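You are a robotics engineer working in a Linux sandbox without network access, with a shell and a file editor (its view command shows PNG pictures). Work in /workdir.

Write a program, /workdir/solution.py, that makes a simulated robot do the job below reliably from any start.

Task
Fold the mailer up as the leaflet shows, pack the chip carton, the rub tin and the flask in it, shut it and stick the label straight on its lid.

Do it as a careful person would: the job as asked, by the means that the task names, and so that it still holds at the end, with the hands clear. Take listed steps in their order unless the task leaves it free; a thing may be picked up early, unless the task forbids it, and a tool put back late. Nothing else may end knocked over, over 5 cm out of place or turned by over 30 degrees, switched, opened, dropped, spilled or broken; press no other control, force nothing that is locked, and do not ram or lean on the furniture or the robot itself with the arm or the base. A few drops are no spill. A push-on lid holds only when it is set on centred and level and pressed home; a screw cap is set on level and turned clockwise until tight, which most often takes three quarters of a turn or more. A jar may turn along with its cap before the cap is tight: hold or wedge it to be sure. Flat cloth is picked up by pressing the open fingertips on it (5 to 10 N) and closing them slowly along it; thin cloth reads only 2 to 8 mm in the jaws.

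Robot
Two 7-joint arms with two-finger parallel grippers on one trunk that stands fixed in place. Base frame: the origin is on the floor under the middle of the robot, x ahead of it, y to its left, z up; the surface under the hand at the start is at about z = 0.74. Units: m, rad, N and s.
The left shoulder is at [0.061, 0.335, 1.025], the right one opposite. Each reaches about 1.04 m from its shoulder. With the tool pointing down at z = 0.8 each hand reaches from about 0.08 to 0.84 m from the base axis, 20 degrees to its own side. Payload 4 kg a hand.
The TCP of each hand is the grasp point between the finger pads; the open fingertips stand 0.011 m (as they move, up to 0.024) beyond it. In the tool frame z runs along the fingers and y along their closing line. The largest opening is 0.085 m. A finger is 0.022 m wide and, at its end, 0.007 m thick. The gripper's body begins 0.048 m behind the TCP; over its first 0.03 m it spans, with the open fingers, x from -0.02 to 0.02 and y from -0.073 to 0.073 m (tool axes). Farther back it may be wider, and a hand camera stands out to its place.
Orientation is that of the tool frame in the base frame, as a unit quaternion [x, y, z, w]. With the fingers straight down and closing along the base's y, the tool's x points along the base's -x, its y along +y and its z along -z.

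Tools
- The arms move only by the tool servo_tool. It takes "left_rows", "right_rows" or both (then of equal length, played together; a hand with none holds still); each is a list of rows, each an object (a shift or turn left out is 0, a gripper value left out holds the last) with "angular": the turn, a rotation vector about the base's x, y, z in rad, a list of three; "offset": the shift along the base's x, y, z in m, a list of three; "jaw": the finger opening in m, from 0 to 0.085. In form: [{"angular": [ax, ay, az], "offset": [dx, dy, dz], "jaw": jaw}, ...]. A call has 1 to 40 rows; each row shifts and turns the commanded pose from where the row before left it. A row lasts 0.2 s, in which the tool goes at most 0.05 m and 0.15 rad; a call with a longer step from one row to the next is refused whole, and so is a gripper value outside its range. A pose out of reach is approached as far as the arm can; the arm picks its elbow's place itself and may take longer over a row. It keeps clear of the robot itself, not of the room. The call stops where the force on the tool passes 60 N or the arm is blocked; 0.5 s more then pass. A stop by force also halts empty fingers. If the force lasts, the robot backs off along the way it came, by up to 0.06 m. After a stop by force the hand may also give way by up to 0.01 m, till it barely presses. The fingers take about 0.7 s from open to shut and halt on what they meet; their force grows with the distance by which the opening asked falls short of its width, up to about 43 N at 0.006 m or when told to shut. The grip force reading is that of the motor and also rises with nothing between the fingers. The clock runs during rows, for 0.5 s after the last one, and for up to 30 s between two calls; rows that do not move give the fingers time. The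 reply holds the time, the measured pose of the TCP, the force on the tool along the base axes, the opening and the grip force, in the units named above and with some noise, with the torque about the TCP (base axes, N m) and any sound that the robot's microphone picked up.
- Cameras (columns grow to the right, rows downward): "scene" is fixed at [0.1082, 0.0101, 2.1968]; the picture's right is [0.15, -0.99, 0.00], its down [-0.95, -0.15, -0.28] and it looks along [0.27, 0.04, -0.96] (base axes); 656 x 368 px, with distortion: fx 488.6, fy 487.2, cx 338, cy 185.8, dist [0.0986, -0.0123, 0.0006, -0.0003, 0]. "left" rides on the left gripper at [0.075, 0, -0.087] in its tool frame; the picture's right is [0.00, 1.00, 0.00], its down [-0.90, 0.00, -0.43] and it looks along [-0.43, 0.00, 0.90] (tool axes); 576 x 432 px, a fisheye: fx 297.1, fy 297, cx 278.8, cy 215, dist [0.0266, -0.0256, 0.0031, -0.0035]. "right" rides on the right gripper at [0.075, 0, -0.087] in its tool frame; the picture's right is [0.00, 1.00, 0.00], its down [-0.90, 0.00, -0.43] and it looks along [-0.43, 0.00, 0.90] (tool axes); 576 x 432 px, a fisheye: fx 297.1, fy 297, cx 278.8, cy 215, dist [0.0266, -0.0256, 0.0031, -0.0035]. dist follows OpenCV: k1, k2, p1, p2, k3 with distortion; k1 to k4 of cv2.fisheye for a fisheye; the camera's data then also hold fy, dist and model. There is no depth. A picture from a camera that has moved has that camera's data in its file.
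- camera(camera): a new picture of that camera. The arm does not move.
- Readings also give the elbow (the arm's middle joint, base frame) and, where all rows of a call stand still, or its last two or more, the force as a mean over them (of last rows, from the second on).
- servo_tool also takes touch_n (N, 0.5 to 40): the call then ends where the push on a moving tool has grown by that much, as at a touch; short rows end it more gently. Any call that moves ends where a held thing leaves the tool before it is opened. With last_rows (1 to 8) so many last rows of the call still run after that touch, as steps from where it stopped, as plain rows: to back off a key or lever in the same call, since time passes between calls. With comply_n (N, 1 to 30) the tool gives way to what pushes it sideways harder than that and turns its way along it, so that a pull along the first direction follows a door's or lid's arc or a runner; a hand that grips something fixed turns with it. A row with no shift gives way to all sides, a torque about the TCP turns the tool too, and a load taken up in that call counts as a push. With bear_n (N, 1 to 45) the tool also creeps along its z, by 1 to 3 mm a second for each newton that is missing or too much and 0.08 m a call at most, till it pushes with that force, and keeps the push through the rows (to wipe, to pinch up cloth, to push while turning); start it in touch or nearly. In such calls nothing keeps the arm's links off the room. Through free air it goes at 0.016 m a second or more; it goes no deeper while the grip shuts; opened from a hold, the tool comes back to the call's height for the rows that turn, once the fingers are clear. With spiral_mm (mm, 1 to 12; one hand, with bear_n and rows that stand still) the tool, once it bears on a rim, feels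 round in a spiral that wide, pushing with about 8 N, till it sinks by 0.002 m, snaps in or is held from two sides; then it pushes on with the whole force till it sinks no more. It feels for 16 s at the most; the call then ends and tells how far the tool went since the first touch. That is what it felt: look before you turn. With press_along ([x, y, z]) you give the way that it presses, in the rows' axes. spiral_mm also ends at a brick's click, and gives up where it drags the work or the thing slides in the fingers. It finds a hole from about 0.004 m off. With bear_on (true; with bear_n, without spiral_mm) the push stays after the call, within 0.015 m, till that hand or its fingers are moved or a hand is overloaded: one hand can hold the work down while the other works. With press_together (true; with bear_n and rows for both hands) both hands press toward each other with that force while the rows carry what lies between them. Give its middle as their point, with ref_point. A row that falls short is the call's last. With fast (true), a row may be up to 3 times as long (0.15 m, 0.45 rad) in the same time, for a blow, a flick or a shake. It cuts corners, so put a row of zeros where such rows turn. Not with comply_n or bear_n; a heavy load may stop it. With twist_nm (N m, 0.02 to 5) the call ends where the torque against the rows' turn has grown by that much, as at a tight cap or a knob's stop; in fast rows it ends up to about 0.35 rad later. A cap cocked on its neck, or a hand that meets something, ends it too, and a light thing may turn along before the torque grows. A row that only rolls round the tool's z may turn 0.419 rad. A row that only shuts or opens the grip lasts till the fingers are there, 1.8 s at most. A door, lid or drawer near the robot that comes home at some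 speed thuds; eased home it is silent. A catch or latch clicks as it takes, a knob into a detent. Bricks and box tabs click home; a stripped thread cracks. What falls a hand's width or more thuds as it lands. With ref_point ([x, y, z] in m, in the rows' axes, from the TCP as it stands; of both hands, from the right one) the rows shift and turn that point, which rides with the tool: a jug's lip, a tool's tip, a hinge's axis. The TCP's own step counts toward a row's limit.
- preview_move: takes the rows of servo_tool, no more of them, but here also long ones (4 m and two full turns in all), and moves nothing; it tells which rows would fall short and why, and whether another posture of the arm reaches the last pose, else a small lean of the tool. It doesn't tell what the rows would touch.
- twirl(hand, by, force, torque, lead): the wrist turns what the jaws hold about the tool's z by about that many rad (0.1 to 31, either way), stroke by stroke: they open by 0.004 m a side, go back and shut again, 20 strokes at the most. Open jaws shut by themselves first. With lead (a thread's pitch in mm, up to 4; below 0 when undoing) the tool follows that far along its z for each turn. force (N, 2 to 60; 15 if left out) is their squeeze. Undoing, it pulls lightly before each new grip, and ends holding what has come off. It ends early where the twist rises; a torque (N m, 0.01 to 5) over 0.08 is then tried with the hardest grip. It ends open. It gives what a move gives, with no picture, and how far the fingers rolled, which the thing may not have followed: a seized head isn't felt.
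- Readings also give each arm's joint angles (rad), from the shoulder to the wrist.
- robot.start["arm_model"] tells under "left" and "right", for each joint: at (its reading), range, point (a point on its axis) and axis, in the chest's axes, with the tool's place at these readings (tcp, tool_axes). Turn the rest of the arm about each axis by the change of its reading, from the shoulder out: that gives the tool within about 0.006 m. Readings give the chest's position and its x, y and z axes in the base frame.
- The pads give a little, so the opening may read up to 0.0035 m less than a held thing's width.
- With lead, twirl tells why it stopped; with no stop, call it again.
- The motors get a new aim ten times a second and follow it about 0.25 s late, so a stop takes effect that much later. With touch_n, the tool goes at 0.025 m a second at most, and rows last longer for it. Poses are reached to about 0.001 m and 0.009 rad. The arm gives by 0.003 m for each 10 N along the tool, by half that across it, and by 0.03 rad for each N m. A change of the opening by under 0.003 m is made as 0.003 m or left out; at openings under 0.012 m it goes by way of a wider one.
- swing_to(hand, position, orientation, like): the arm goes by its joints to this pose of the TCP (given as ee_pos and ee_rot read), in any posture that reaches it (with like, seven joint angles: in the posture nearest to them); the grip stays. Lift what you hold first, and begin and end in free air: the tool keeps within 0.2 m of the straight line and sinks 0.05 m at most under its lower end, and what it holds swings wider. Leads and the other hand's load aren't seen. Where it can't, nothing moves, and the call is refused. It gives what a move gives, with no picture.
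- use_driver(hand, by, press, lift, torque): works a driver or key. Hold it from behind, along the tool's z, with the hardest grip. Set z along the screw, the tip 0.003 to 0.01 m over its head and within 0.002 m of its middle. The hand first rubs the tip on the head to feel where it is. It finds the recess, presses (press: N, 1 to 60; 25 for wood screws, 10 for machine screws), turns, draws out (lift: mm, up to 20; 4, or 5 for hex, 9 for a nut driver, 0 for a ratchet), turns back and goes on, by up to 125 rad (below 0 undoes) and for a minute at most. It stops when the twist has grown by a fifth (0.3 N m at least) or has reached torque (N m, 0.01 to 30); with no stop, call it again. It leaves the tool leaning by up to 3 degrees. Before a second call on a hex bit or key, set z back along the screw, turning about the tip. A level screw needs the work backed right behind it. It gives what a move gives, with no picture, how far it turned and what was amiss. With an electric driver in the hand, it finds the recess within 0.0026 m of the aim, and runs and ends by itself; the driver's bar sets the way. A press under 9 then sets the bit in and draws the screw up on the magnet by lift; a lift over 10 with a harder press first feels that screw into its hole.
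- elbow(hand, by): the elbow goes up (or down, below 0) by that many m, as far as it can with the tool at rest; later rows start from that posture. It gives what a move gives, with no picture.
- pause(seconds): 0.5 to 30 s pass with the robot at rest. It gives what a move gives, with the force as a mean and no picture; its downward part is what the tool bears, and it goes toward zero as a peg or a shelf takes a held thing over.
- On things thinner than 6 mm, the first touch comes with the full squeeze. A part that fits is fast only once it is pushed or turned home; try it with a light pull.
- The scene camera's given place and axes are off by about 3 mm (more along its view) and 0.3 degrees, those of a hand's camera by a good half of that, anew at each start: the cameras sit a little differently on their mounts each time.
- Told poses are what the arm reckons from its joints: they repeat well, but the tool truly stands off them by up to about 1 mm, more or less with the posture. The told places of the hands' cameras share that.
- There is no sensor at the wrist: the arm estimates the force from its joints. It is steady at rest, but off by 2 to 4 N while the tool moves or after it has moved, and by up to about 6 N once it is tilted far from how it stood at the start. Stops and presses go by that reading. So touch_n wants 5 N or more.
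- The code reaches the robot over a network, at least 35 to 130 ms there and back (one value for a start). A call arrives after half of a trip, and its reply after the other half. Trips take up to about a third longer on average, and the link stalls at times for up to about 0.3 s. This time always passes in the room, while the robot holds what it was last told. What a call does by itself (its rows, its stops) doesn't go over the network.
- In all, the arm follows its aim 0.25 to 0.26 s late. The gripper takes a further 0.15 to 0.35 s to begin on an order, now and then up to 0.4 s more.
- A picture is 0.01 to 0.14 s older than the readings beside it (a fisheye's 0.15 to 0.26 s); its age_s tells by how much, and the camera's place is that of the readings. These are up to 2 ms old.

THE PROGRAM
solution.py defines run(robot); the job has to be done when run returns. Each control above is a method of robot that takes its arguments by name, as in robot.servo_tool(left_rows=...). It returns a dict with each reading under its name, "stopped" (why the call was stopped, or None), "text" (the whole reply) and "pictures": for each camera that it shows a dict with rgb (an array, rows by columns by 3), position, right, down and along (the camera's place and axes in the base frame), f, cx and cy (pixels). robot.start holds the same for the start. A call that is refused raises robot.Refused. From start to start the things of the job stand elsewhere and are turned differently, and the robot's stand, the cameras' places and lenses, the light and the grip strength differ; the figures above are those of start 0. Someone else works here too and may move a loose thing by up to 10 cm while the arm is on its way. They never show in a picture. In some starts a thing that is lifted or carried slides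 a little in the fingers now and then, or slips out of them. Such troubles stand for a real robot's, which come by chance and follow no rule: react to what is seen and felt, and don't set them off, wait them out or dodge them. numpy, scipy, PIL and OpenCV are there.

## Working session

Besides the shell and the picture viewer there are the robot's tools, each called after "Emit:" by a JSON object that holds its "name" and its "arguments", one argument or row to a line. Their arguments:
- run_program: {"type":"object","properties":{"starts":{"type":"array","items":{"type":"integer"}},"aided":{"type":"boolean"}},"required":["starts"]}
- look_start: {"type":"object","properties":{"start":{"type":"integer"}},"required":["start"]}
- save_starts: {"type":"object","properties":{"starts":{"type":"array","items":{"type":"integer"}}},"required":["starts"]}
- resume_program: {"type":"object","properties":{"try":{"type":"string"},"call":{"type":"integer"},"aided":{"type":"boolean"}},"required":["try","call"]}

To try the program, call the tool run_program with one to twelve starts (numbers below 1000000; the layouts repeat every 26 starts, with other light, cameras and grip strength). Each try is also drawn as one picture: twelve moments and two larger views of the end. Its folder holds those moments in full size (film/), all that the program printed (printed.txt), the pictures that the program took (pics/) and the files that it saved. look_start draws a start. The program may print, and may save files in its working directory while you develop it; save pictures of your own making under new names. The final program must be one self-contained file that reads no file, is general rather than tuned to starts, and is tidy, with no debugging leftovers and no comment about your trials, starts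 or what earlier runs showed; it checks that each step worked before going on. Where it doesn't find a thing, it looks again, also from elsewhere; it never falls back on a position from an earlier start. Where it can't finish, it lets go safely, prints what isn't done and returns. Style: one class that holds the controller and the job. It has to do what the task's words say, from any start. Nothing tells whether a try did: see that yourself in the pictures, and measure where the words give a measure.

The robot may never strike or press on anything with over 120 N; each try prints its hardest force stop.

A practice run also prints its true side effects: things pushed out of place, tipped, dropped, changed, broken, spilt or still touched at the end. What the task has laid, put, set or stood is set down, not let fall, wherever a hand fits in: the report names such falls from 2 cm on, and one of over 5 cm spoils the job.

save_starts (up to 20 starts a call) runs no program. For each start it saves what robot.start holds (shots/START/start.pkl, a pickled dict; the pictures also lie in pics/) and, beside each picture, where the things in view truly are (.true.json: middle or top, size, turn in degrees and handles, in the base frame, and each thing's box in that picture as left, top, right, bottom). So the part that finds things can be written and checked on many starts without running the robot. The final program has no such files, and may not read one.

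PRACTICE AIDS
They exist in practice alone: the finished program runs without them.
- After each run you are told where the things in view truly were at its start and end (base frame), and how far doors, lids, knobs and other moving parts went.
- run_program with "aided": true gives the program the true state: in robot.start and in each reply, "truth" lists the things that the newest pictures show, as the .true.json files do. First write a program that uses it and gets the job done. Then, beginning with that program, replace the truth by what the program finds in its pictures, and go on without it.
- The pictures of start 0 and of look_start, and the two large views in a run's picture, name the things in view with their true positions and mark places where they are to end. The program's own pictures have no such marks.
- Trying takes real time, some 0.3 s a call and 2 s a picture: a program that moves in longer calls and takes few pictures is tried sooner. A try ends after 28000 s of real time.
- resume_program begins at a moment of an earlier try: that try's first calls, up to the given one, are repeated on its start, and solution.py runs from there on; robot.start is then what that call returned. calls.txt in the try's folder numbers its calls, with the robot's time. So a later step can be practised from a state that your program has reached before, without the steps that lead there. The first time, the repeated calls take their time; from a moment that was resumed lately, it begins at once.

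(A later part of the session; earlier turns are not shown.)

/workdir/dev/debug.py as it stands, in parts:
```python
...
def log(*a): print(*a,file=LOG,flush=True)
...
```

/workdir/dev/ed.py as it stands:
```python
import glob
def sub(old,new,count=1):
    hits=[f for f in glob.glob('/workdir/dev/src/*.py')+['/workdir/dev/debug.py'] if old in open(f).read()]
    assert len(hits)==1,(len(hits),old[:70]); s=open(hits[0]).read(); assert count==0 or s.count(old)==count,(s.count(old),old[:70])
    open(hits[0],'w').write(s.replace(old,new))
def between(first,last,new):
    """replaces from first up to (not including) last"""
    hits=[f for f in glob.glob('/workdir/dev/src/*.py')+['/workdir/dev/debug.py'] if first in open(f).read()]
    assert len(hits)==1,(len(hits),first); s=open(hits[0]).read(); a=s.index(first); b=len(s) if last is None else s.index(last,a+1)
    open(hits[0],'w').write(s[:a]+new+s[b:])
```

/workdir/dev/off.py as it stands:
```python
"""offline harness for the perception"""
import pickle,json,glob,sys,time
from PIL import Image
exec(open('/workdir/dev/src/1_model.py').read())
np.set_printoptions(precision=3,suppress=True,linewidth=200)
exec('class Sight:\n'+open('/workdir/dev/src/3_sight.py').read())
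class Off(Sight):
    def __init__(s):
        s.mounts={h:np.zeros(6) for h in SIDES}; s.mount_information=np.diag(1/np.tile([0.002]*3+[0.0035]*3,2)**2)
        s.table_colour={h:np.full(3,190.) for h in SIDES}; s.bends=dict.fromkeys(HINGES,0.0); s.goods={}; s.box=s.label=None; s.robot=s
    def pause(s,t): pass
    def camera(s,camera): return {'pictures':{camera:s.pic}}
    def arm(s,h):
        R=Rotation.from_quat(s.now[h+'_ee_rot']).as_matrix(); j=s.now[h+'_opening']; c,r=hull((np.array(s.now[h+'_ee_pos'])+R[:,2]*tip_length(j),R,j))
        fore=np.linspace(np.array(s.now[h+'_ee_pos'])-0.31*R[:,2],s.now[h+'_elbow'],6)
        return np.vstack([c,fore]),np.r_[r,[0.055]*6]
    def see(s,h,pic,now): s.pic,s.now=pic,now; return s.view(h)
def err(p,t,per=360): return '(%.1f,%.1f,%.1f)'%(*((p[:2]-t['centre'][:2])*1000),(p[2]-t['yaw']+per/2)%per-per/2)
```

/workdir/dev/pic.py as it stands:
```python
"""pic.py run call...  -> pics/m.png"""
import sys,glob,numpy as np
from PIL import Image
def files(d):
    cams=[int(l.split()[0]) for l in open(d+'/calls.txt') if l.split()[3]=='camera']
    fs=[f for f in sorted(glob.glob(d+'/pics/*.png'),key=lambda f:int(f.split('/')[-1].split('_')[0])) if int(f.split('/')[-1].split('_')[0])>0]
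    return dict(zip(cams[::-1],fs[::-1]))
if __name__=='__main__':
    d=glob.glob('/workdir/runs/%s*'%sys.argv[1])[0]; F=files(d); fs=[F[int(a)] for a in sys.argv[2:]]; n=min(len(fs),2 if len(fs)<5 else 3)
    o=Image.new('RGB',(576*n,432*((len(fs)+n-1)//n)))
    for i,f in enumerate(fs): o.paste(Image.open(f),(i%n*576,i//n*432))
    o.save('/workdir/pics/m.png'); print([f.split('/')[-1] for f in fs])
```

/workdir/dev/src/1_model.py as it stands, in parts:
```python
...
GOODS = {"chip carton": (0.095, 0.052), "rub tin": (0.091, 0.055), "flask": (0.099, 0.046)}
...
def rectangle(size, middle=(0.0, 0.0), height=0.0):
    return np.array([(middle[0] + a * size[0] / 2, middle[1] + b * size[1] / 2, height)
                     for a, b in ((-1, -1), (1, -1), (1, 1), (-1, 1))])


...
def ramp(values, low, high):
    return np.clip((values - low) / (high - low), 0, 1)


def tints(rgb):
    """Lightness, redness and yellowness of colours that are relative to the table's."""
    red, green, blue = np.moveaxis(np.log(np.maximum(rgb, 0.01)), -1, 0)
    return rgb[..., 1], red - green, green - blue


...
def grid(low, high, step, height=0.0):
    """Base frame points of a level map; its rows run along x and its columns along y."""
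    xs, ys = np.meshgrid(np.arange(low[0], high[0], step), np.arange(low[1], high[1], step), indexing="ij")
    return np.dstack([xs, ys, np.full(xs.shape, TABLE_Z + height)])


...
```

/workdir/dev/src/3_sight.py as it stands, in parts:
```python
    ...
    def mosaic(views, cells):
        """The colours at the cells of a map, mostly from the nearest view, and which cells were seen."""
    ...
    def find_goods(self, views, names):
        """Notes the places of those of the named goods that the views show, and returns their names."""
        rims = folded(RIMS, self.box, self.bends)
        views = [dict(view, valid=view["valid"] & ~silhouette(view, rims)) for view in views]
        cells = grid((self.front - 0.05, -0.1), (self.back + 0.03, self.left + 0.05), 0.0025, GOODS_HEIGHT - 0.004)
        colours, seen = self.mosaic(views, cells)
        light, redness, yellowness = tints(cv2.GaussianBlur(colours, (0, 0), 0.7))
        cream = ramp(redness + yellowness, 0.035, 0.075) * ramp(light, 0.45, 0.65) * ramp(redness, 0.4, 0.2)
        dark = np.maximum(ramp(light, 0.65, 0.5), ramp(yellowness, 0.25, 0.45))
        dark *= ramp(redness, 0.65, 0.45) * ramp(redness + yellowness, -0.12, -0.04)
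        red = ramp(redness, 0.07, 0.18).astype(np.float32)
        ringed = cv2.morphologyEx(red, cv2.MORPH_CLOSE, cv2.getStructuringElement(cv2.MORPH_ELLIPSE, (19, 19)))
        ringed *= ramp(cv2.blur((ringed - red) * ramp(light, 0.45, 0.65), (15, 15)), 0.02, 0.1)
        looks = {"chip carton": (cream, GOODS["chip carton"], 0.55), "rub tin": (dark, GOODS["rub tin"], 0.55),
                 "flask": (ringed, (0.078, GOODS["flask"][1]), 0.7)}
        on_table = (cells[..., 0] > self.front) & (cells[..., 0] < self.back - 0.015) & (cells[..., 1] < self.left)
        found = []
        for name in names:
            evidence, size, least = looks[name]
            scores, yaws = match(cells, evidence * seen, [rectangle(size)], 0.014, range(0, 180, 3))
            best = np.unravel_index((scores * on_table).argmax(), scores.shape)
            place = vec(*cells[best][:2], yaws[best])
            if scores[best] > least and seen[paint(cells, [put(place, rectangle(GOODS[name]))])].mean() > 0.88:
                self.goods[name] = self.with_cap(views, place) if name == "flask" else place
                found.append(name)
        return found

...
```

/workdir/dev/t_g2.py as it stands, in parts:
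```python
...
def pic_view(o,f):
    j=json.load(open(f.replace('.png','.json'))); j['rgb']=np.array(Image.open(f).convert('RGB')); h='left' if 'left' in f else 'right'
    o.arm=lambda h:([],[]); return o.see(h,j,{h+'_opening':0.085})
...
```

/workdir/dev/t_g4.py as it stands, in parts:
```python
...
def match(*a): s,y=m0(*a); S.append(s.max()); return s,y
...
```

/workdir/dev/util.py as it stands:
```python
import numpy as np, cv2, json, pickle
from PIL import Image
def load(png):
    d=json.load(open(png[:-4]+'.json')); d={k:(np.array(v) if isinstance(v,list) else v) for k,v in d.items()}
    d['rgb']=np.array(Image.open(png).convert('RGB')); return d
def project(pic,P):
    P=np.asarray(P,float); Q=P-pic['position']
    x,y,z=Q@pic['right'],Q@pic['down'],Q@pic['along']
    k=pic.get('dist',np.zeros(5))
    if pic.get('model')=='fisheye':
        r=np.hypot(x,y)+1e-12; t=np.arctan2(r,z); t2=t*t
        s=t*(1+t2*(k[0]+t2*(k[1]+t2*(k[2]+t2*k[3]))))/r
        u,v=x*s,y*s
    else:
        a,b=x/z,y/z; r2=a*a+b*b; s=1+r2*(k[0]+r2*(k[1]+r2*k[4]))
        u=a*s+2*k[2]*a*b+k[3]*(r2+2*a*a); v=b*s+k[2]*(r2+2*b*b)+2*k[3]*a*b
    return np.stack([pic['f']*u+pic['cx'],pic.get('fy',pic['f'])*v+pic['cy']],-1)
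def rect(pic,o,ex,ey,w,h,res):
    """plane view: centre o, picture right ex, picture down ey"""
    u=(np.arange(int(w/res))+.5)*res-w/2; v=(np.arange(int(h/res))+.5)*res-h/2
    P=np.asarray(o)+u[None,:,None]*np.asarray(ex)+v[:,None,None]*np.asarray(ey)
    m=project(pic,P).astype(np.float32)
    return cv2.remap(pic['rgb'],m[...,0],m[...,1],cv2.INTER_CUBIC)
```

```bash
cd /workdir/dev; cat debug.py; cat S; cat mk.sh; grep -n "GOODS" ../runs/067_start61/log.txt | tail -20; sed -n 330,366p ../runs/067_start61/calls.txt | cut -c1-170
```

```text
# ---------------------------------------------------------------- practice only
import inspect, pickle, os, time, traceback
LOG=open('log.txt','w')
def log(*a): print(*a,file=LOG,flush=True)
def fmt(v,n=0): return ','.join('%.*f'%(n,x) for x in v)
def ab(n): return ''.join(w[0] for w in n.split())
SKIP={'move','run','shift','grip','pause','note','<lambda>','wrapper','achieve','bend','view','swing','<listcomp>'}
STATE=('frame','aim','jaw','task','mounts','mount_information','table_colour','front','left','back','box','label','goods','packed','bends','loose','sounds','skew','laid')
class Spy:
    def __init__(s,robot,c): s.r=robot; s.c=c; s.Refused=robot.Refused; s.start=robot.start
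    def __getattr__(s,k):
        f=getattr(s.r,k)
        def wrapper(**kw):
            try: r=f(**kw)
            except s.Refused as e: log('REFUSED',k,e); raise
            s.c.spy(k,kw,r); return r
        return wrapper
class Dev(MailerPacker):
    def __init__(self,robot):
        if 'arm_model' not in robot.start: robot.start['arm_model']=pickle.load(open('/workdir/shots/0/start.pkl','rb'))['arm_model']
        self.T={}; self.views={}; self.n=0; self.last={}; self.seen={h:np.zeros(3) for h in SIDES}; self.looks=[]; self.states=[]; self.pics=0
        super().__init__(Spy(robot,self)); self.truth(robot.start)
    def truth(self,r):
        if 'truth' not in r: return
        for t in self.T.values(): t['old']=True
        for t in r['truth']: self.T[t['name'].replace('mailer ','').replace('lid wing','wing').replace('tuck flap','tuck')]=dict(t)
        if 'mailer' in self.T:
            V=turn(Z,self.T['mailer']['yaw'])@Y
            for w,sg in (('back',1),('front',-1)):
                if self.T.get(w+' wall',{'old':1}).get('old'):
                    for n in ('left %s ear'%w,'right %s ear'%w):
                        t=self.T.get(n)
                        if t and not t.get('old'):
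                            a=np.array(t['axis']); th=np.degrees(np.arctan2(a[2],sg*a@V))%180; self.T[w+' wall']=dict(now=th if th<175 else 0)
    def changes(self):
        out=[]
        for n,t in sorted(self.T.items()):
            if 'now' in t and abs(t['now']-self.last.get(n,0))>1.9: self.last[n]=t['now']; out.append('%s=%d'%(ab(n),round(t['now'])))
            if 'now' not in t and 'centre' in t and n!='inside':
                p=np.r_[np.array(t['centre'])*1000,t['yaw'],t['tilt']]
                if n in self.last and abs(p-self.last[n]).max()>2.5 and (n not in self.task.values() or n=='label'): out.append('%s(%s)'%(n.split()[-1],fmt(p)))
                if n not in self.last or abs(p-self.last[n]).max()>2.5: self.last[n]=p
        return ' '.join(out)
    def spy(self,k,kw,r):
        self.n+=1; self.truth(r); keep=self.now; self.now={**keep,**r}; r=self.now
        tag='<'.join([f.function for f in inspect.stack(0)[1:9] if f.function not in SKIP][:2])
        hands=[h for h in SIDES if h+'_rows' in kw or kw.get('hand')==h or abs(self.force(h)-self.seen[h]).max()>5]
        for h in hands: self.seen[h]=self.force(h)
        s=[ '%s(%s) F(%s)'%(h[0],fmt(self.tip(h)*1000),fmt(self.force(h)))+(' o%.1f'%(r[h+'_opening']*1000) if 0.0003<r[h+'_opening']<0.084 else '') for h in hands]
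        bad=(r['stopped'] or '')[:110]+''.join(l[:200] for l in r['text'].split('\n') if 'out of reach' in l or 'heard' in l)
        if 'as much as' in r['text']: bad='TOUCH'
        if 'reach' in bad: bad+=str([r[h+'_joint angles'] for h in hands])
        ch=self.changes()
        if k not in('pause','camera') or ch or bad or s: log('%d %.0fs'%(self.n,r['time']),tag+('*'+k if k=='swing_to' else ''),*s,'!! '+bad if bad else '','| '+ch if ch else '')
        self.now=keep
    def error(self,p,n,period=360):
        t=self.T.get(n)
        return '?' if t is None else '%s(%s)'%('?'*t.get('old',0),fmt([*(turn(Z,-p[2])[:2,:2]@(p[:2]-t['centre'][:2])*1000),(p[2]-t['yaw']+period/2)%period-period/2],1))
    def view(self,hand):
        v=super().view(hand); v['n']=self.n; self.views[self.n]=({k:x for k,x in v.items() if k not in('rgb','light','redness','valid')}|dict(valid=np.packbits(v['valid']),colour=self.table_colour[hand],truth={k:dict(x) for k,x in self.T.items()},box=self.box,bends=dict(self.bends))); return v
    def fit_mailer(self,views,place,known,loose,calibrate=False):
        t=time.process_time(); out=super().fit_mailer(views,place,known,loose,calibrate); p,b,sh,mis=out
        log('  FIT',inspect.stack(0)[1].function,[v['n'] for v in views],fmt(p*[1000,1000,1]),'err',self.error(p,'mailer'),'share %.2f'%sh,'m%d'%mis,' '.join('%s=%d/%s'%(ab(n),round(b[n]),round(self.T[n]['now']) if n in self.T else '') for n in loose),'%.1fs'%(time.process_time()-t))
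        self.looks.append(dict(views=[{k:x for k,x in v.items() if k not in('rgb','light','redness','valid')}|dict(valid=np.packbits(v['valid'])) for v in views],place=place,known=dict(known),loose=loose,truth={k:dict(x) for k,x in self.T.items()},colour=dict(self.table_colour),out=out))
        return out
    def find_goods(self,views,names):
        f=super().find_goods(views,names); log('  GOODS',[v['n'] for v in views],*['%s:%s'%(n.split()[-1],self.error(self.goods[n],n,180) if n in f else '-') for n in names]); return f
    def find_label(self,views):
        f=super().find_label(views); log('  LABEL',[v['n'] for v in views],f and self.error(self.label,'label')); return f
    def label_on_lid(self,held):
        p,sure=super().label_on_lid(held); t,m=self.T.get('label'),self.T.get('mailer')
        log('  NOTE label on lid',fmt(p*[1000,1000,1],1),sure,'true',t and m and fmt([*local(vec(*m['centre'][:2],m['yaw']),np.array(t['centre']))*1000,t['yaw']-m['yaw'],t['tilt']])); return p,sure
    def find_table(self,views):
        super().find_table(views); log('  TABLE %.3f %.3f %.3f'%(self.front,self.left,self.back))
    def achieve(self,what,action,*a,**k):
        def act():
            log('== %s @%d %.1fs'%(what,self.n,self.now['time'])); self.states.append((what,self.n,pickle.dumps({k:getattr(self,k) for k in STATE+('T','last') if hasattr(self,k)})))
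            try: action()
            except Exception as e: log('TROUBLE',e); raise
        return super().achieve(what,act,*a,**k)
    def restore(self,run,n,at=None):
        st=[s for s in pickle.load(open('/workdir/runs/%s/dev.pkl'%run,'rb'))[1] if s[1]==n][-1]
        self.__dict__.update(pickle.loads(st[2])); self.n=at or n
        if at: self.aim={h:self.measured(h) for h in SIDES}
    def go(self,first=0,last=None,extra=None):
        steps=self.steps()[first:last]+([('extra',extra)] if extra else []); self.steps=lambda:list(steps)
        try: self.work()
        except Exception: log('CRASH',traceback.format_exc())
        finally: pickle.dump((self.looks,self.states,self.views),open('dev.pkl','wb')); log('END %.0fs'%self.now['time'])
#!/usr/bin/env python
"""S [runprefix ...] : summary of logs; S -r run a b : lines of calls a..b"""
import sys,glob,re
a=sys.argv[1:]
if a and a[0]=='-r':
    d=glob.glob('/workdir/runs/%s*'%a[1])[0]; n=0
    for l in open(d+'/log.txt'):
        if l[0].isdigit(): n=int(l.split()[0])
        if int(a[2])<=n<=int(a[3]): print(l.rstrip()[:260])
    sys.exit()
brief='-b' in a; a=[x for x in a if x not in('-b','-f')]
ds=[d for p in a for d in sorted(glob.glob('/workdir/runs/%s*'%p))] or sorted(glob.glob('/workdir/runs/*'))[-1:]
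for d in ds:
    print('#',d.split('/')[-1]); crash=False; what=''
    for l in open(d+'/log.txt'):
        l=l.rstrip(); crash|='CRASH' in l
        if l.startswith('=='): what=l[3:]
        if l.startswith('==') and not brief: print(l)
        elif '  FIT' in l:
            if brief and '-f' not in sys.argv: continue
            sh=float(re.search(r'share (\S+)',l).group(1)); e=re.search(r'err \??\((.*?)\)',l); e=[abs(float(x)) for x in e.group(1).split(',')] if e else [0]
            if (not brief and 'watch' not in l) or sh<0.7 or max(e)>2.5: print(re.sub(r' \S+s$','',l).replace('FIT look ','').replace('share ',''))
        elif crash or any(k in l for k in('TROUBLE','REFUSED','END','NOTE')): print(what if 'TROUBLE' in l and brief else '',l[:300])
        elif '!!' in l and 'TOUCH' not in l and not (brief and 'click' in l): print(l[:230])
    print(''.join(l for l in open(d+'/printed.txt') if not l.startswith('Trying'))[:400],end='')
#!/bin/bash
# mk.sh final | mk.sh 'c.go()' 
cd /workdir; cat dev/src/*.py > solution.py
[ "$1" = final ] && exit
cat dev/debug.py >> solution.py; printf 'def run(robot):\n    c=Dev(robot)\n    %s\n' "$1" >> solution.py
344:  GOODS [412] carton:-
346:  GOODS [415] carton:(1.1,2.7,0.0)
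348:  GOODS [418] carton:-
350:  GOODS [421] carton:(1.1,2.7,0.0)
356:  GOODS [429] carton:-
358:  GOODS [432] carton:(1.1,2.7,0.0)
360:  GOODS [435] carton:-
362:  GOODS [438] carton:(1.1,2.7,0.0)
364:  GOODS [441] carton:-
366:  GOODS [444] carton:(1.1,2.7,0.0)
368:  GOODS [447] carton:-
370:  GOODS [450] carton:(1.1,2.7,0.0)
376:  GOODS [458] carton:-
378:  GOODS [461] carton:(1.1,2.7,0.0)
380:  GOODS [464] carton:-
382:  GOODS [467] carton:(1.1,2.7,0.0)
384:  GOODS [470] carton:-
386:  GOODS [473] carton:(1.1,2.7,0.0)
388:  GOODS [476] carton:-
390:  GOODS [479] carton:(1.1,2.7,0.0)
330 750.8 s servo_tool
331 753.5 s servo_tool
332 754.6 s pause
333 754.7 s camera
334 755.8 s pause
335 755.9 s camera
336 757.2 s pause
337 757.3 s camera
338 758.4 s pause
339 758.5 s camera
340 764.5 s servo_tool
341 765.6 s pause
342 765.7 s camera
343 769.7 s servo_tool
344 770.9 s pause
345 770.9 s camera
346 774.8 s servo_tool
347 775.9 s pause
348 776.0 s camera
349 780.4 s servo_tool
350 781.5 s pause
351 781.6 s camera
352 785.5 s servo_tool
353 786.6 s pause
354 786.7 s camera
355 791.0 s servo_tool
356 792.2 s pause
357 792.3 s camera
358 796.1 s servo_tool
359 797.2 s pause
360 797.3 s camera
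361 801.7 s servo_tool
362 802.8 s pause
363 802.9 s camera
364 810.5 s servo_tool
365 811.6 s pause
366 811.7 s camera
```

```bash
cd /workdir/dev; python pic.py 067_start61 342 345; cat t_g2.py; cat t_g4.py; grep -n GOODS ../runs/067*/log.txt | grep -- ':-' | grep -v start61
```

```text
['391_left.png', '394_left.png']
exec(open('/workdir/dev/off.py').read()); sys.path.insert(0,'/workdir/dev'); from pic import files
import re
def pic_view(o,f):
    j=json.load(open(f.replace('.png','.json'))); j['rgb']=np.array(Image.open(f).convert('RGB')); h='left' if 'left' in f else 'right'
    o.arm=lambda h:([],[]); return o.see(h,j,{h+'_opening':0.085})
if __name__=='__main__':
    F=files('/workdir/runs/061_start38'); o=Off(); ims=[]
    for n in (43,46):
        v=pic_view(o,F[n]); cells=grid((0.52,0.11),(0.69,0.245),0.0025,0.012); col,seen=o.mosaic([v],cells)
        light,redness,yel=tints(cv2.GaussianBlur(col,(0,0),0.7))
        red=ramp(redness,0.15,0.4).astype(np.float32); r=cv2.morphologyEx(red,cv2.MORPH_CLOSE,cv2.getStructuringElement(cv2.MORPH_ELLIPSE,(19,19))); r2=r*ramp(cv2.blur(r-red,(15,15)),0.05,0.2)
        print(match(cells,r2*seen,[rectangle((0.078,0.046))],0.014,range(0,180,3))[0].max(),o.table_colour)
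        ims.append(np.hstack([np.clip(col*0.7,0,1)]+[np.dstack([x]*3) for x in (red,r,r2)]))
    Image.fromarray((np.vstack(ims)*255).astype(np.uint8)).resize((880,544),0).save('/workdir/pics/m.png')
exec(open('/workdir/dev/t_g2.py').read().split("if __name__")[0])
m0=match; S=[]
def match(*a): s,y=m0(*a); S.append(s.max()); return s,y
R={}
for d in sorted(d for p in sys.argv[1:] for d in glob.glob('/workdir/runs/%s*'%p)):
    F=files(d); looks=pickle.load(open(d+'/dev.pkl','rb'))[0]; seenit=set()
    for l in open(d+'/log.txt'):
        m=re.match(r'  GOODS \[(.*?)\] (.*)',l)
        if not m or m.group(2) in seenit: continue
        seenit.add(m.group(2)); ns=[int(x) for x in m.group(1).split(',')]; o=Off(); vs=[pic_view(o,F[n]) for n in ns]
        L=[x for x in looks if x['views'][-1]['n']<=ns[-1]][-1]; o.box,o.bends=L['out'][:2]; o.front,o.back,o.left=0.3,0.78,0.55; S.clear(); o.find_goods(vs,GOODS)
        for n,s in zip(('carton','tin','flask'),S): R.setdefault((n,n in m.group(2)),[]).append(round(float(s),2))
for k in sorted(R): print(k,*sorted(R[k]))
../runs/067_start38/log.txt:342:  GOODS [399] tin:-
../runs/067_start38/log.txt:344:  GOODS [402] tin:-
../runs/067_start38/log.txt:346:  GOODS [405] tin:-
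../runs/067_start55/log.txt:275:  GOODS [314] carton:-
```

View /workdir/pics/m.png

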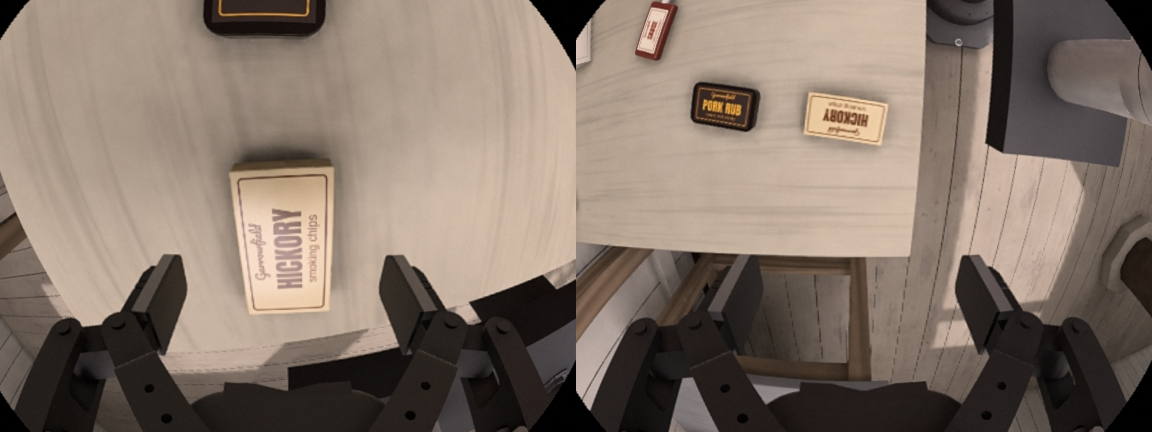

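```bash
cd /workdir/dev; cat pic.py off.py; ./S -r 067_start38 378 412; python pic.py 067_start38 399 402 405 408
```

```text
"""pic.py run call...  -> pics/m.png"""
import sys,glob,numpy as np
from PIL import Image
def files(d):
    cams=[int(l.split()[0]) for l in open(d+'/calls.txt') if l.split()[3]=='camera']
    fs=[f for f in sorted(glob.glob(d+'/pics/*.png'),key=lambda f:int(f.split('/')[-1].split('_')[0])) if int(f.split('/')[-1].split('_')[0])>0]
    return dict(zip(cams[::-1],fs[::-1]))
if __name__=='__main__':
    d=glob.glob('/workdir/runs/%s*'%sys.argv[1])[0]; F=files(d); fs=[F[int(a)] for a in sys.argv[2:]]; n=min(len(fs),2 if len(fs)<5 else 3)
    o=Image.new('RGB',(576*n,432*((len(fs)+n-1)//n)))
    for i,f in enumerate(fs): o.paste(Image.open(f),(i%n*576,i//n*432))
    o.save('/workdir/pics/m.png'); print([f.split('/')[-1] for f in fs])
"""offline harness for the perception"""
import pickle,json,glob,sys,time
from PIL import Image
exec(open('/workdir/dev/src/1_model.py').read())
np.set_printoptions(precision=3,suppress=True,linewidth=200)
exec('class Sight:\n'+open('/workdir/dev/src/3_sight.py').read())
class Off(Sight):
    def __init__(s):
        s.mounts={h:np.zeros(6) for h in SIDES}; s.mount_information=np.diag(1/np.tile([0.002]*3+[0.0035]*3,2)**2)
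        s.table_colour={h:np.full(3,190.) for h in SIDES}; s.bends=dict.fromkeys(HINGES,0.0); s.goods={}; s.box=s.label=None; s.robot=s
    def pause(s,t): pass
    def camera(s,camera): return {'pictures':{camera:s.pic}}
    def arm(s,h):
        R=Rotation.from_quat(s.now[h+'_ee_rot']).as_matrix(); j=s.now[h+'_opening']; c,r=hull((np.array(s.now[h+'_ee_pos'])+R[:,2]*tip_length(j),R,j))
        fore=np.linspace(np.array(s.now[h+'_ee_pos'])-0.31*R[:,2],s.now[h+'_elbow'],6)
        return np.vstack([c,fore]),np.r_[r,[0.055]*6]
    def see(s,h,pic,now): s.pic,s.now=pic,now; return s.view(h)
def err(p,t,per=360): return '(%.1f,%.1f,%.1f)'%(*((p[:2]-t['centre'][:2])*1000),(p[2]-t['yaw']+per/2)%per-per/2)
379 804s travel<pick l(-432,-141,53) F(1,2,-0)
  GOODS [381] tin:(-0.2,-3.5,1.0)
382 807s pick<pack l(-432,-141,23) F(1,3,-1) o79.2
383 808s pick<pack l(-431,-141,3) F(0,2,0) o79.2
384 810s pick<pack l(-431,-141,0) F(1,-1,10) o55.4  | tin(341,410,748,91,0)
385 811s pick<pack l(-432,-140,19) F(-0,2,-1) o55.4
386 814s travel<pack l(-191,-35,26) F(1,2,-1) o55.4
  FIT watch [388] 481,-30,-90 err (-0.2,0.1,-0.5) share 0.95 m-12050  0.1s
389 817s pack<act l(-168,-35,88) F(-1,2,-1) o46.8 !! stopped in row 5 (left hand): the held thing left the tool; the commanded pose is now the measured one
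TROUBLE stopped in row 5 (left hand): the held thing left the tool; the commanded pose is now the measured one
390 818s let_go<recover l(-167,-35,91) F(-0,1,-1) o60.8
391 819s let_go<recover l(-168,-34,151) F(2,0,1) o60.8
== pack the rub tin @391 818.8s
392 821s travel<post l(-141,-20,200) F(0,1,1)
  FIT look [394, 396] 481,-31,-90 err (0.7,-0.4,-0.2) share 0.91 m-34724 l=0/0 0.1s
397 828s travel<pick l(-432,-141,53) F(0,2,-0)
  GOODS [399] tin:-
400 831s travel<search l(-471,-122,270) F(1,0,-1)
  GOODS [402] tin:-
403 835s travel<search l(-503,17,270) F(-1,2,1)
  GOODS [405] tin:-
406 840s travel<search l(-332,98,270) F(-1,0,1)
  GOODS [408] tin:(-2.5,-4.6,0.0)
409 846s travel<pick l(-231,-30,52) F(-0,2,-0)
  GOODS [411] tin:(-2.5,-1.1,0.0)
412 848s pick<pack l(-228,-32,22) F(-1,2,-0) o79.2
['448_left.png', '451_left.png', '454_left.png', '457_left.png']
```

View /workdir/pics/m.png

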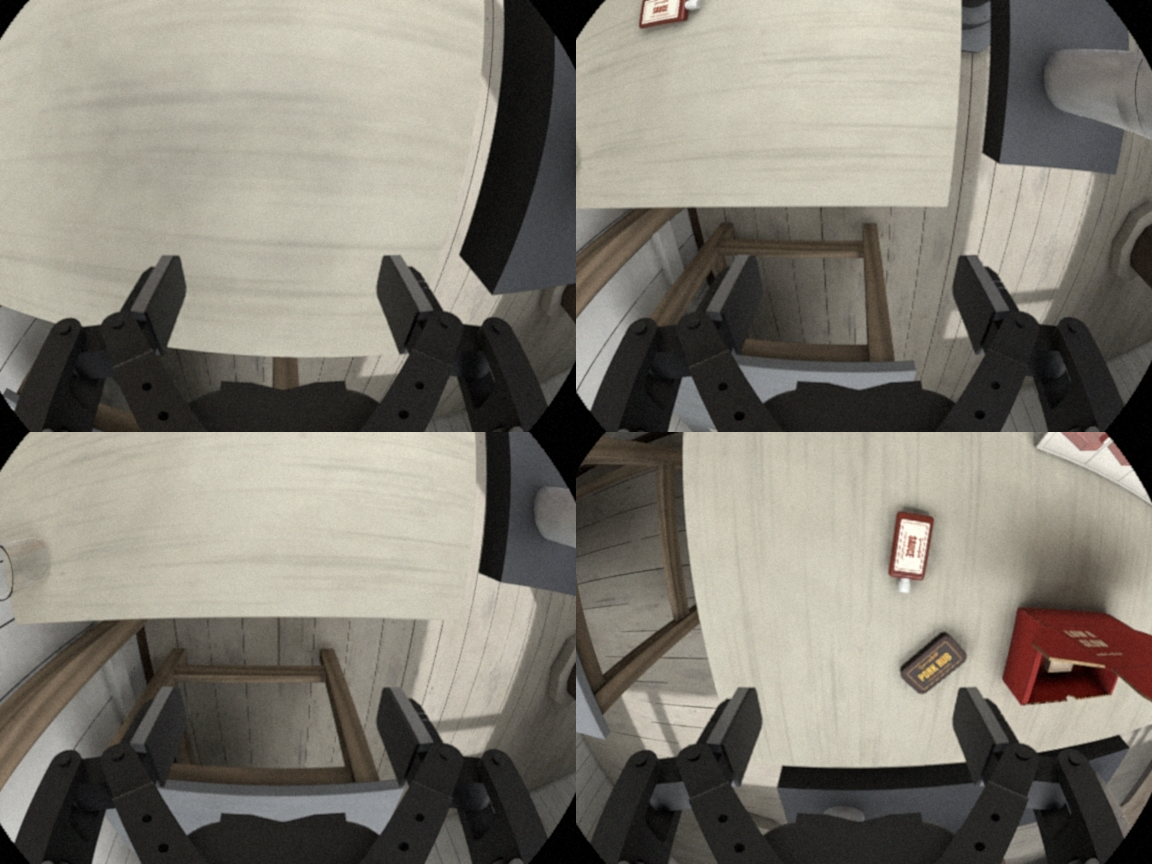

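```bash
cd /workdir/dev; cat > t_g5.py <<'E'
exec(open('/workdir/dev/t_g2.py').read().split("if __name__")[0])
ims=[]
for run,n,c in (('067_start61',342,(0.377,0.425)),('067_start55',314,None)):
    F=files('/workdir/runs/'+run); o=Off(); v=pic_view(o,F[n])
    if c is None: c=v['position'][:2]+v['axes'][:2,2]*0.15
    cells=grid((c[0]-0.1,c[1]-0.1),(c[0]+0.1,c[1]+0.1),0.0025,0.012); col,seen=o.mosaic([v],cells)
    light,redness,yel=tints(cv2.GaussianBlur(col,(0,0),0.7))
    cream = ramp(redness + yel, 0.035, 0.075) * ramp(light, 0.45, 0.65) * ramp(redness, 0.4, 0.2)
    print(o.table_colour, match(cells,cream*seen,[rectangle((0.095,0.052))],0.014,range(0,180,3))[0].max())
    ims.append(np.hstack([np.clip(col*0.7,0,1)]+[np.dstack([x]*3) for x in (cream*seen,ramp(redness+yel,-0.1,0.2),ramp(light,0.8,1.4))]))
Image.fromarray((np.vstack(ims)*255).astype(np.uint8)).resize((1120,560),0).save('/workdir/pics/m.png')
E
python t_g5.py; cat layouts.py | head -30; ./S -r 067_start55 312 321
```

```text
{'left': array([178.   , 159.   , 142.828], dtype=float32), 'right': array([190., 190., 190.])} 0.47970998
{'left': array([175.729, 174.938, 165.113], dtype=float32), 'right': array([190., 190., 190.])} 0.50771105
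exec(open('/workdir/dev/off.py').read())
import util
fish=project
def project(v,P): return util.project(v['pic'],P) if 'pic' in v else fish(v,P)
out={}
for s in range(26):
    d=f'/workdir/shots/{s}'; st=pickle.load(open(d+'/start.pkl','rb')); T={}
    for f in glob.glob(d+'/pics/*.true.json'):
        for t in json.load(open(f))['things']: T[t['name']]=t
    p=st['pictures']['scene']; p={k:(np.array(v) if isinstance(v,list) else v) for k,v in p.items()}
    v=dict(pic=p,position=p['position'],valid=np.ones(p['rgb'].shape[:2],bool)); rgb=p['rgb']+4.
    c=sample(rgb,project(v,grid((0.4,-0.5),(0.72,0.5),0.012))).reshape(-1,3); c=c[c[:,0]<1.3*c[:,1]]; v['rgb']=rgb/np.median(c,0)
    o=Off(); o.find_table([v]); 
    out[s]=dict(front=o.front,left=o.left,back=o.back,**{n:vec(*T[n]['centre'][:2],T[n]['yaw']) for n in ['mailer','label',*GOODS]})
    print(s,'%.2f %.2f %.2f'%(o.front,o.left,o.back),end=' | ')
    col,_=o.mosaic([v],grid((0.15,-0.7),(1.0,0.75),0.005)); out[s]['im']=col
pickle.dump(out,open('/tmp/lay.pkl','wb'))
312 690s travel<pick l(-360,-56,53) F(-1,1,-1)
  GOODS [314] carton:-
315 695s rise<travel l(-360,-57,299) F(0,-0,-1)
316 711s travel<search*swing_to l(-389,-65,300) F(1,0,-2)
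317 712s travel<search l(-398,-83,270) F(-0,1,-1)
  GOODS [319] carton:(-2.9,0.1,0.0)
320 716s travel<pick l(-358,-57,53) F(-2,0,-2)
  GOODS [322] carton:(-6.4,-0.6,0.0)Traceback (most recent call last):
  File "/workdir/dev/t_g5.py", line 11, in <module>
    Image.fromarray((np.vstack(ims)*255).astype(np.uint8)).resize((1120,560),0).save('/workdir/pics/m.png')
                     ~~~~~~~~~^^^^^
    return _nx.concatenate(arrs, 0, dtype=dtype, casting=casting)
           ~~~~~~~~~~~~~~~^^^^^^^^^^^^^^^^^^^^^^^^^^^^^^^^^^^^^^^
ValueError: all the input array dimensions except for the concatenation axis must match exactly, but along dimension 1, the array at index 0 has size 324 and the array at index 1 has size 320
```

View /workdir/pics/m.png

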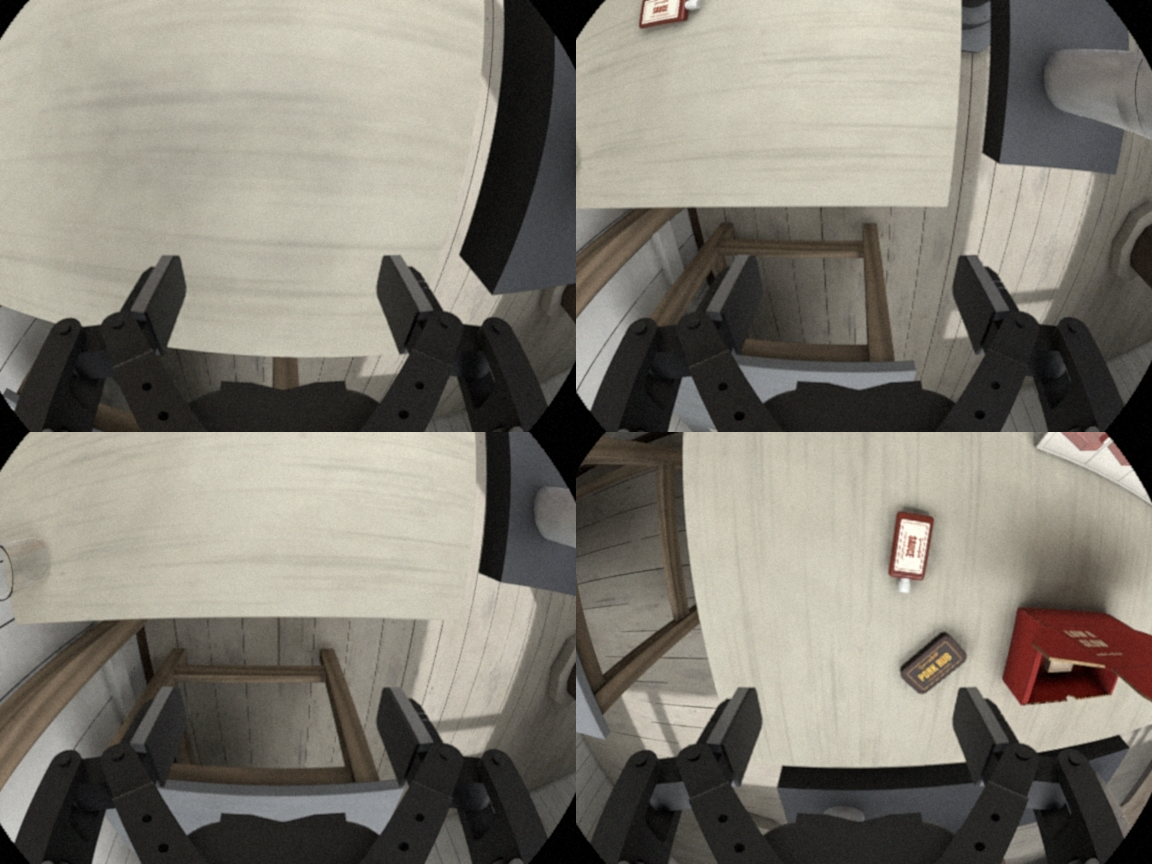

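```bash
cd /workdir/dev; sed -i 's/(c\[0\]+0.1,c\[1\]+0.1)/(c[0]+0.099,c[1]+0.099)/' t_g5.py; python t_g5.py
```

```text
{'left': array([178.   , 159.   , 142.828], dtype=float32), 'right': array([190., 190., 190.])} 0.47970998
{'left': array([175.729, 174.938, 165.113], dtype=float32), 'right': array([190., 190., 190.])} 0.50771105
```

View /workdir/pics/m.png

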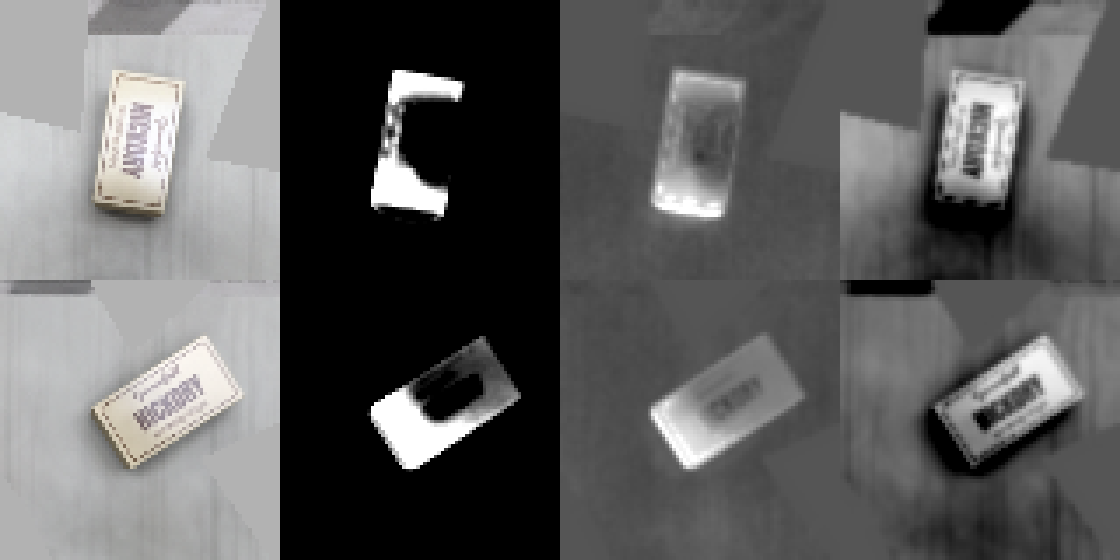

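```bash
cd /workdir/dev; cat > t_g6.py <<'E'
"""scores of the goods finder on recorded views: t_g6.py runprefix..."""
exec(open('/workdir/dev/off.py').read()); sys.path.insert(0,'/workdir/dev'); from pic import files
import re,multiprocessing as mp
def load(d):
    looks,states,views=pickle.load(open(d+'/dev.pkl','rb')); F=files(d)
    def get(n):
        v=dict(views[n]); rgb=np.array(Image.open(F[n]).convert('RGB')).astype(np.float32)+4
        v['valid']=np.unpackbits(v['valid'])[:rgb.shape[0]*rgb.shape[1]].reshape(rgb.shape[:2])>0
        v['rgb']=rgb/v['colour']; v['light'],v['redness'],_=tints(cv2.GaussianBlur(v['rgb'],(0,0),0.8)); return v
    return looks,states,views,get
def one(d):
    global match
    looks,states,views,get=load(d); out=[]; S=[]; m0=match
    def match(*a): s,y=m0(*a); S.append((s,y,a[0])); return s,y
    L=open(d+'/log.txt').read(); tb=[float(x) for x in re.findall(r'TABLE (\S+) (\S+) (\S+)',L)[-1]]
    for ns in re.findall(r'GOODS \[(.*?)\]',L)[:14]:
        ns=[int(x) for x in ns.split(',')]; vs=[get(n) for n in ns]; o=Off(); o.front,o.left,o.back=tb
        v=vs[-1]; o.box=v['box'] if v['box'] is not None else looks[0]['out'][0]; o.bends=v['bends']; S.clear(); f=o.find_goods(vs,GOODS)
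        for name,(s,y,c) in zip(GOODS,S):
            t=v['truth'].get(name)
            if t is None: continue
            on=(c[...,0]>o.front)&(c[...,0]<o.back-0.015)&(c[...,1]<o.left)
            near=np.linalg.norm(c[...,:2]-t['centre'][:2],axis=-1)<0.035
            out.append((d[-11:],ns[-1],name,float((s*near).max()),float((s*~near*on).max()),name in f,np.linalg.norm(o.goods[name][:2]-t['centre'][:2])*1000 if name in f else -1,abs((o.goods[name][2]-t['yaw']+90)%180-90) if name in f else -1))
    match=m0; return out
if __name__=='__main__':
    cv2.setNumThreads(1)
    with mp.Pool(6) as p: R=sum(p.map(one,sorted(d for a in sys.argv[1:] for d in glob.glob('/workdir/runs/%s*'%a))),[])
    for name in GOODS:
        r=[x for x in R if x[2]==name]; f=[x for x in r if x[5]]
        print(name,len(f),'found; lowest',*['%.2f'%x for x in sorted(x[3] for x in f)[:8]],'| missed',*['%.2f'%x for x in sorted(x[3] for x in r if not x[5])[-6:]],'| false',*['%.2f@%s:%d'%(x[4],x[0],x[1]) for x in sorted(r,key=lambda x:x[4])[-3:]],'| err',*['%.1f'%x for x in sorted(x[6] for x in f)[-5:]],'yaw',*['%.0f'%x for x in sorted(x[7] for x in f)[-3:]])
E
nproc; python t_g6.py 067
python - <<'E'
from ed import *
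sub("""        cream = ramp(redness + yellowness, 0.035, 0.075) * ramp(light, 0.45, 0.65) * ramp(redness, 0.4, 0.2)
""","""        glare = ramp(cv2.morphologyEx(light, cv2.MORPH_CLOSE, np.ones((7, 7))), 1.14, 1.24)
        cream = np.maximum(ramp(redness + yellowness, 0.035, 0.075), glare) * ramp(light, 0.45, 0.65) * ramp(redness, 0.4, 0.2)
""")
E
python t_g6.py 067
```

```text
2
chip carton 56 found; lowest 0.55 0.56 0.61 0.68 0.68 0.69 0.70 0.71 | missed 0.47 0.47 0.48 0.55 0.60 0.76 | false 0.56@067_start57:25 0.56@067_start42:25 0.65@067_start57:70 | err 11.0 14.0 19.1 26.5 30.8 yaw 11 13 35
rub tin 55 found; lowest 0.68 0.69 0.69 0.74 0.78 0.78 0.79 0.79 | missed 0.36 0.37 0.46 0.51 0.65 0.66 | false 0.56@067_start33:46 0.61@067_start55:40 0.61@067_start47:25 | err 5.7 8.0 8.0 8.2 8.7 yaw 6 6 6
flask 73 found; lowest 0.74 0.74 0.75 0.75 0.84 0.86 0.89 0.90 | missed 0.58 0.61 0.62 0.62 0.67 0.67 | false 0.61@067_start38:46 0.61@067_start47:337 0.61@067_start42:28 | err 7.1 9.1 9.1 10.3 10.3 yaw 4 9 9
chip carton 66 found; lowest 0.00 0.00 0.47 0.55 0.65 0.68 0.69 0.71 | missed 0.32 0.33 0.33 0.43 0.62 0.76 | false 0.56@067_start42:25 0.59@067_start47:376 0.65@067_start57:70 | err 26.5 30.8 140.0 318.4 331.8 yaw 13 20 35
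rub tin 55 found; lowest 0.68 0.69 0.69 0.74 0.78 0.78 0.79 0.79 | missed 0.36 0.37 0.46 0.51 0.65 0.66 | false 0.56@067_start33:46 0.61@067_start55:40 0.61@067_start47:25 | err 5.7 8.0 8.0 8.2 8.7 yaw 6 6 6
flask 73 found; lowest 0.74 0.74 0.75 0.75 0.84 0.86 0.89 0.90 | missed 0.58 0.61 0.62 0.62 0.67 0.67 | false 0.61@067_start38:46 0.61@067_start47:337 0.61@067_start42:28 | err 7.1 9.1 9.1 10.3 10.3 yaw 4 9 9
```

```bash
cd /workdir/dev; cat >> t_g6.py <<'E'
    print(*['%s:%d %s %.2f/%.2f e%.0f y%.0f'%(x[0][-7:],x[1],x[2][-4:],x[3],x[4],x[6],x[7]) for x in R if x[5] and (x[6]>10.5 or x[7]>9)],sep='\n')
E
python t_g6.py 067 | tail -n +4
```

```text
start47:40 rton 0.47/0.56 e140 y12
start47:376 rton 0.00/0.59 e332 y9
start55:360 rton 0.00/0.56 e318 y20
start57:25 rton 0.77/0.56 e19 y13
start57:70 rton 0.68/0.65 e31 y7
start57:82 rton 0.71/0.53 e14 y10
start57:353 rton 0.78/0.50 e11 y1
start65:28 rton 0.55/0.51 e26 y35
start65:100 rton 0.77/0.50 e5 y11
```

```bash
cd /workdir/dev; cat > t_g7.py <<'E'
exec(open('/workdir/dev/t_g6.py').read().split("def one")[0])
ims=[]
for a in sys.argv[1:]:
    run,n=a.split(':'); looks,states,views,get=load(glob.glob('/workdir/runs/*'+run)[-1]); ns=[int(x) for x in n.split(',')]; vs=[get(n) for n in ns]; c=vs[-1]['truth']['chip carton']['centre']; o=Off()
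    cells=grid((c[0]-0.125,c[1]-0.125),(c[0]+0.124,c[1]+0.124),0.0025,0.012); col,seen=o.mosaic(vs,cells)
    light,redness,yel=tints(cv2.GaussianBlur(col,(0,0),0.7))
    cream = ramp(redness + yel, 0.035, 0.075) * ramp(light, 0.45, 0.65) * ramp(redness, 0.4, 0.2)
    ims.append(np.vstack([np.clip(col*0.7,0,1)]+[np.dstack([x]*3) for x in (cream*seen,ramp(redness+yel,-0.1,0.2),ramp(light,0.8,1.4))]))
im=Image.fromarray((np.hstack(ims)*255).astype(np.uint8)); im.resize((im.width*2,im.height*2),0).save('/workdir/pics/m.png')
E
grep -h "GOODS" ../runs/067_start57/log.txt ../runs/067_start65/log.txt | head -30; python t_g7.py 067_start57:70 067_start57:82 067_start57:353 067_start65:100 067_start47:40
```

```text
  GOODS [6, 8, 12, 14] carton:(-1.1,-0.2,-1.0) tin:(-0.1,-1.1,-1.0) flask:(0.5,0.8,-1.0)
  GOODS [25] tin:(-1.1,1.2,-4.0)
  GOODS [28] tin:(-1.0,1.2,-1.0)
  GOODS [40] tin:(1.0,1.5,-1.0)
  GOODS [67] flask:(0.5,0.8,-1.0)
  GOODS [70] flask:(0.5,0.8,-1.0)
  GOODS [82] flask:(0.7,1.9,0.0)
  GOODS [350] carton:(-1.1,-0.2,-1.0)
  GOODS [353] carton:(-10.0,4.4,1.0)
  GOODS [356] carton:(-1.4,2.1,-2.0)
  GOODS [368] carton:(1.1,2.5,-2.0)
  GOODS [371] carton:(1.1,2.5,-2.0)
  GOODS [390] tin:(1.0,1.5,-1.0)
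  GOODS [409] flask:(0.7,1.9,0.0)
  GOODS [6, 8, 12, 14] carton:(-1.1,-1.7,1.0) tin:(-2.5,0.7,1.0) flask:(-1.7,3.1,-1.0)
  GOODS [25] flask:(-1.7,3.1,-1.0)
  GOODS [28] flask:(-1.7,3.1,-1.0)
  GOODS [40] flask:(-1.4,1.5,-3.0)
  GOODS [43] carton:(-3.2,-0.3,1.0)
  GOODS [46] carton:(0.3,0.4,1.0)
  GOODS [58] carton:(-3.5,-0.7,1.0)
  GOODS [85] flask:(-1.1,4.6,0.0)
  GOODS [88] flask:(-1.4,1.5,-3.0)
  GOODS [100] flask:(-2.7,3.2,0.0)
  GOODS [388] carton:(0.0,0.0,1.0)
  GOODS [407] tin:(-1.2,-2.7,-2.0)
  GOODS [426] flask:(-2.7,3.2,0.0)
```

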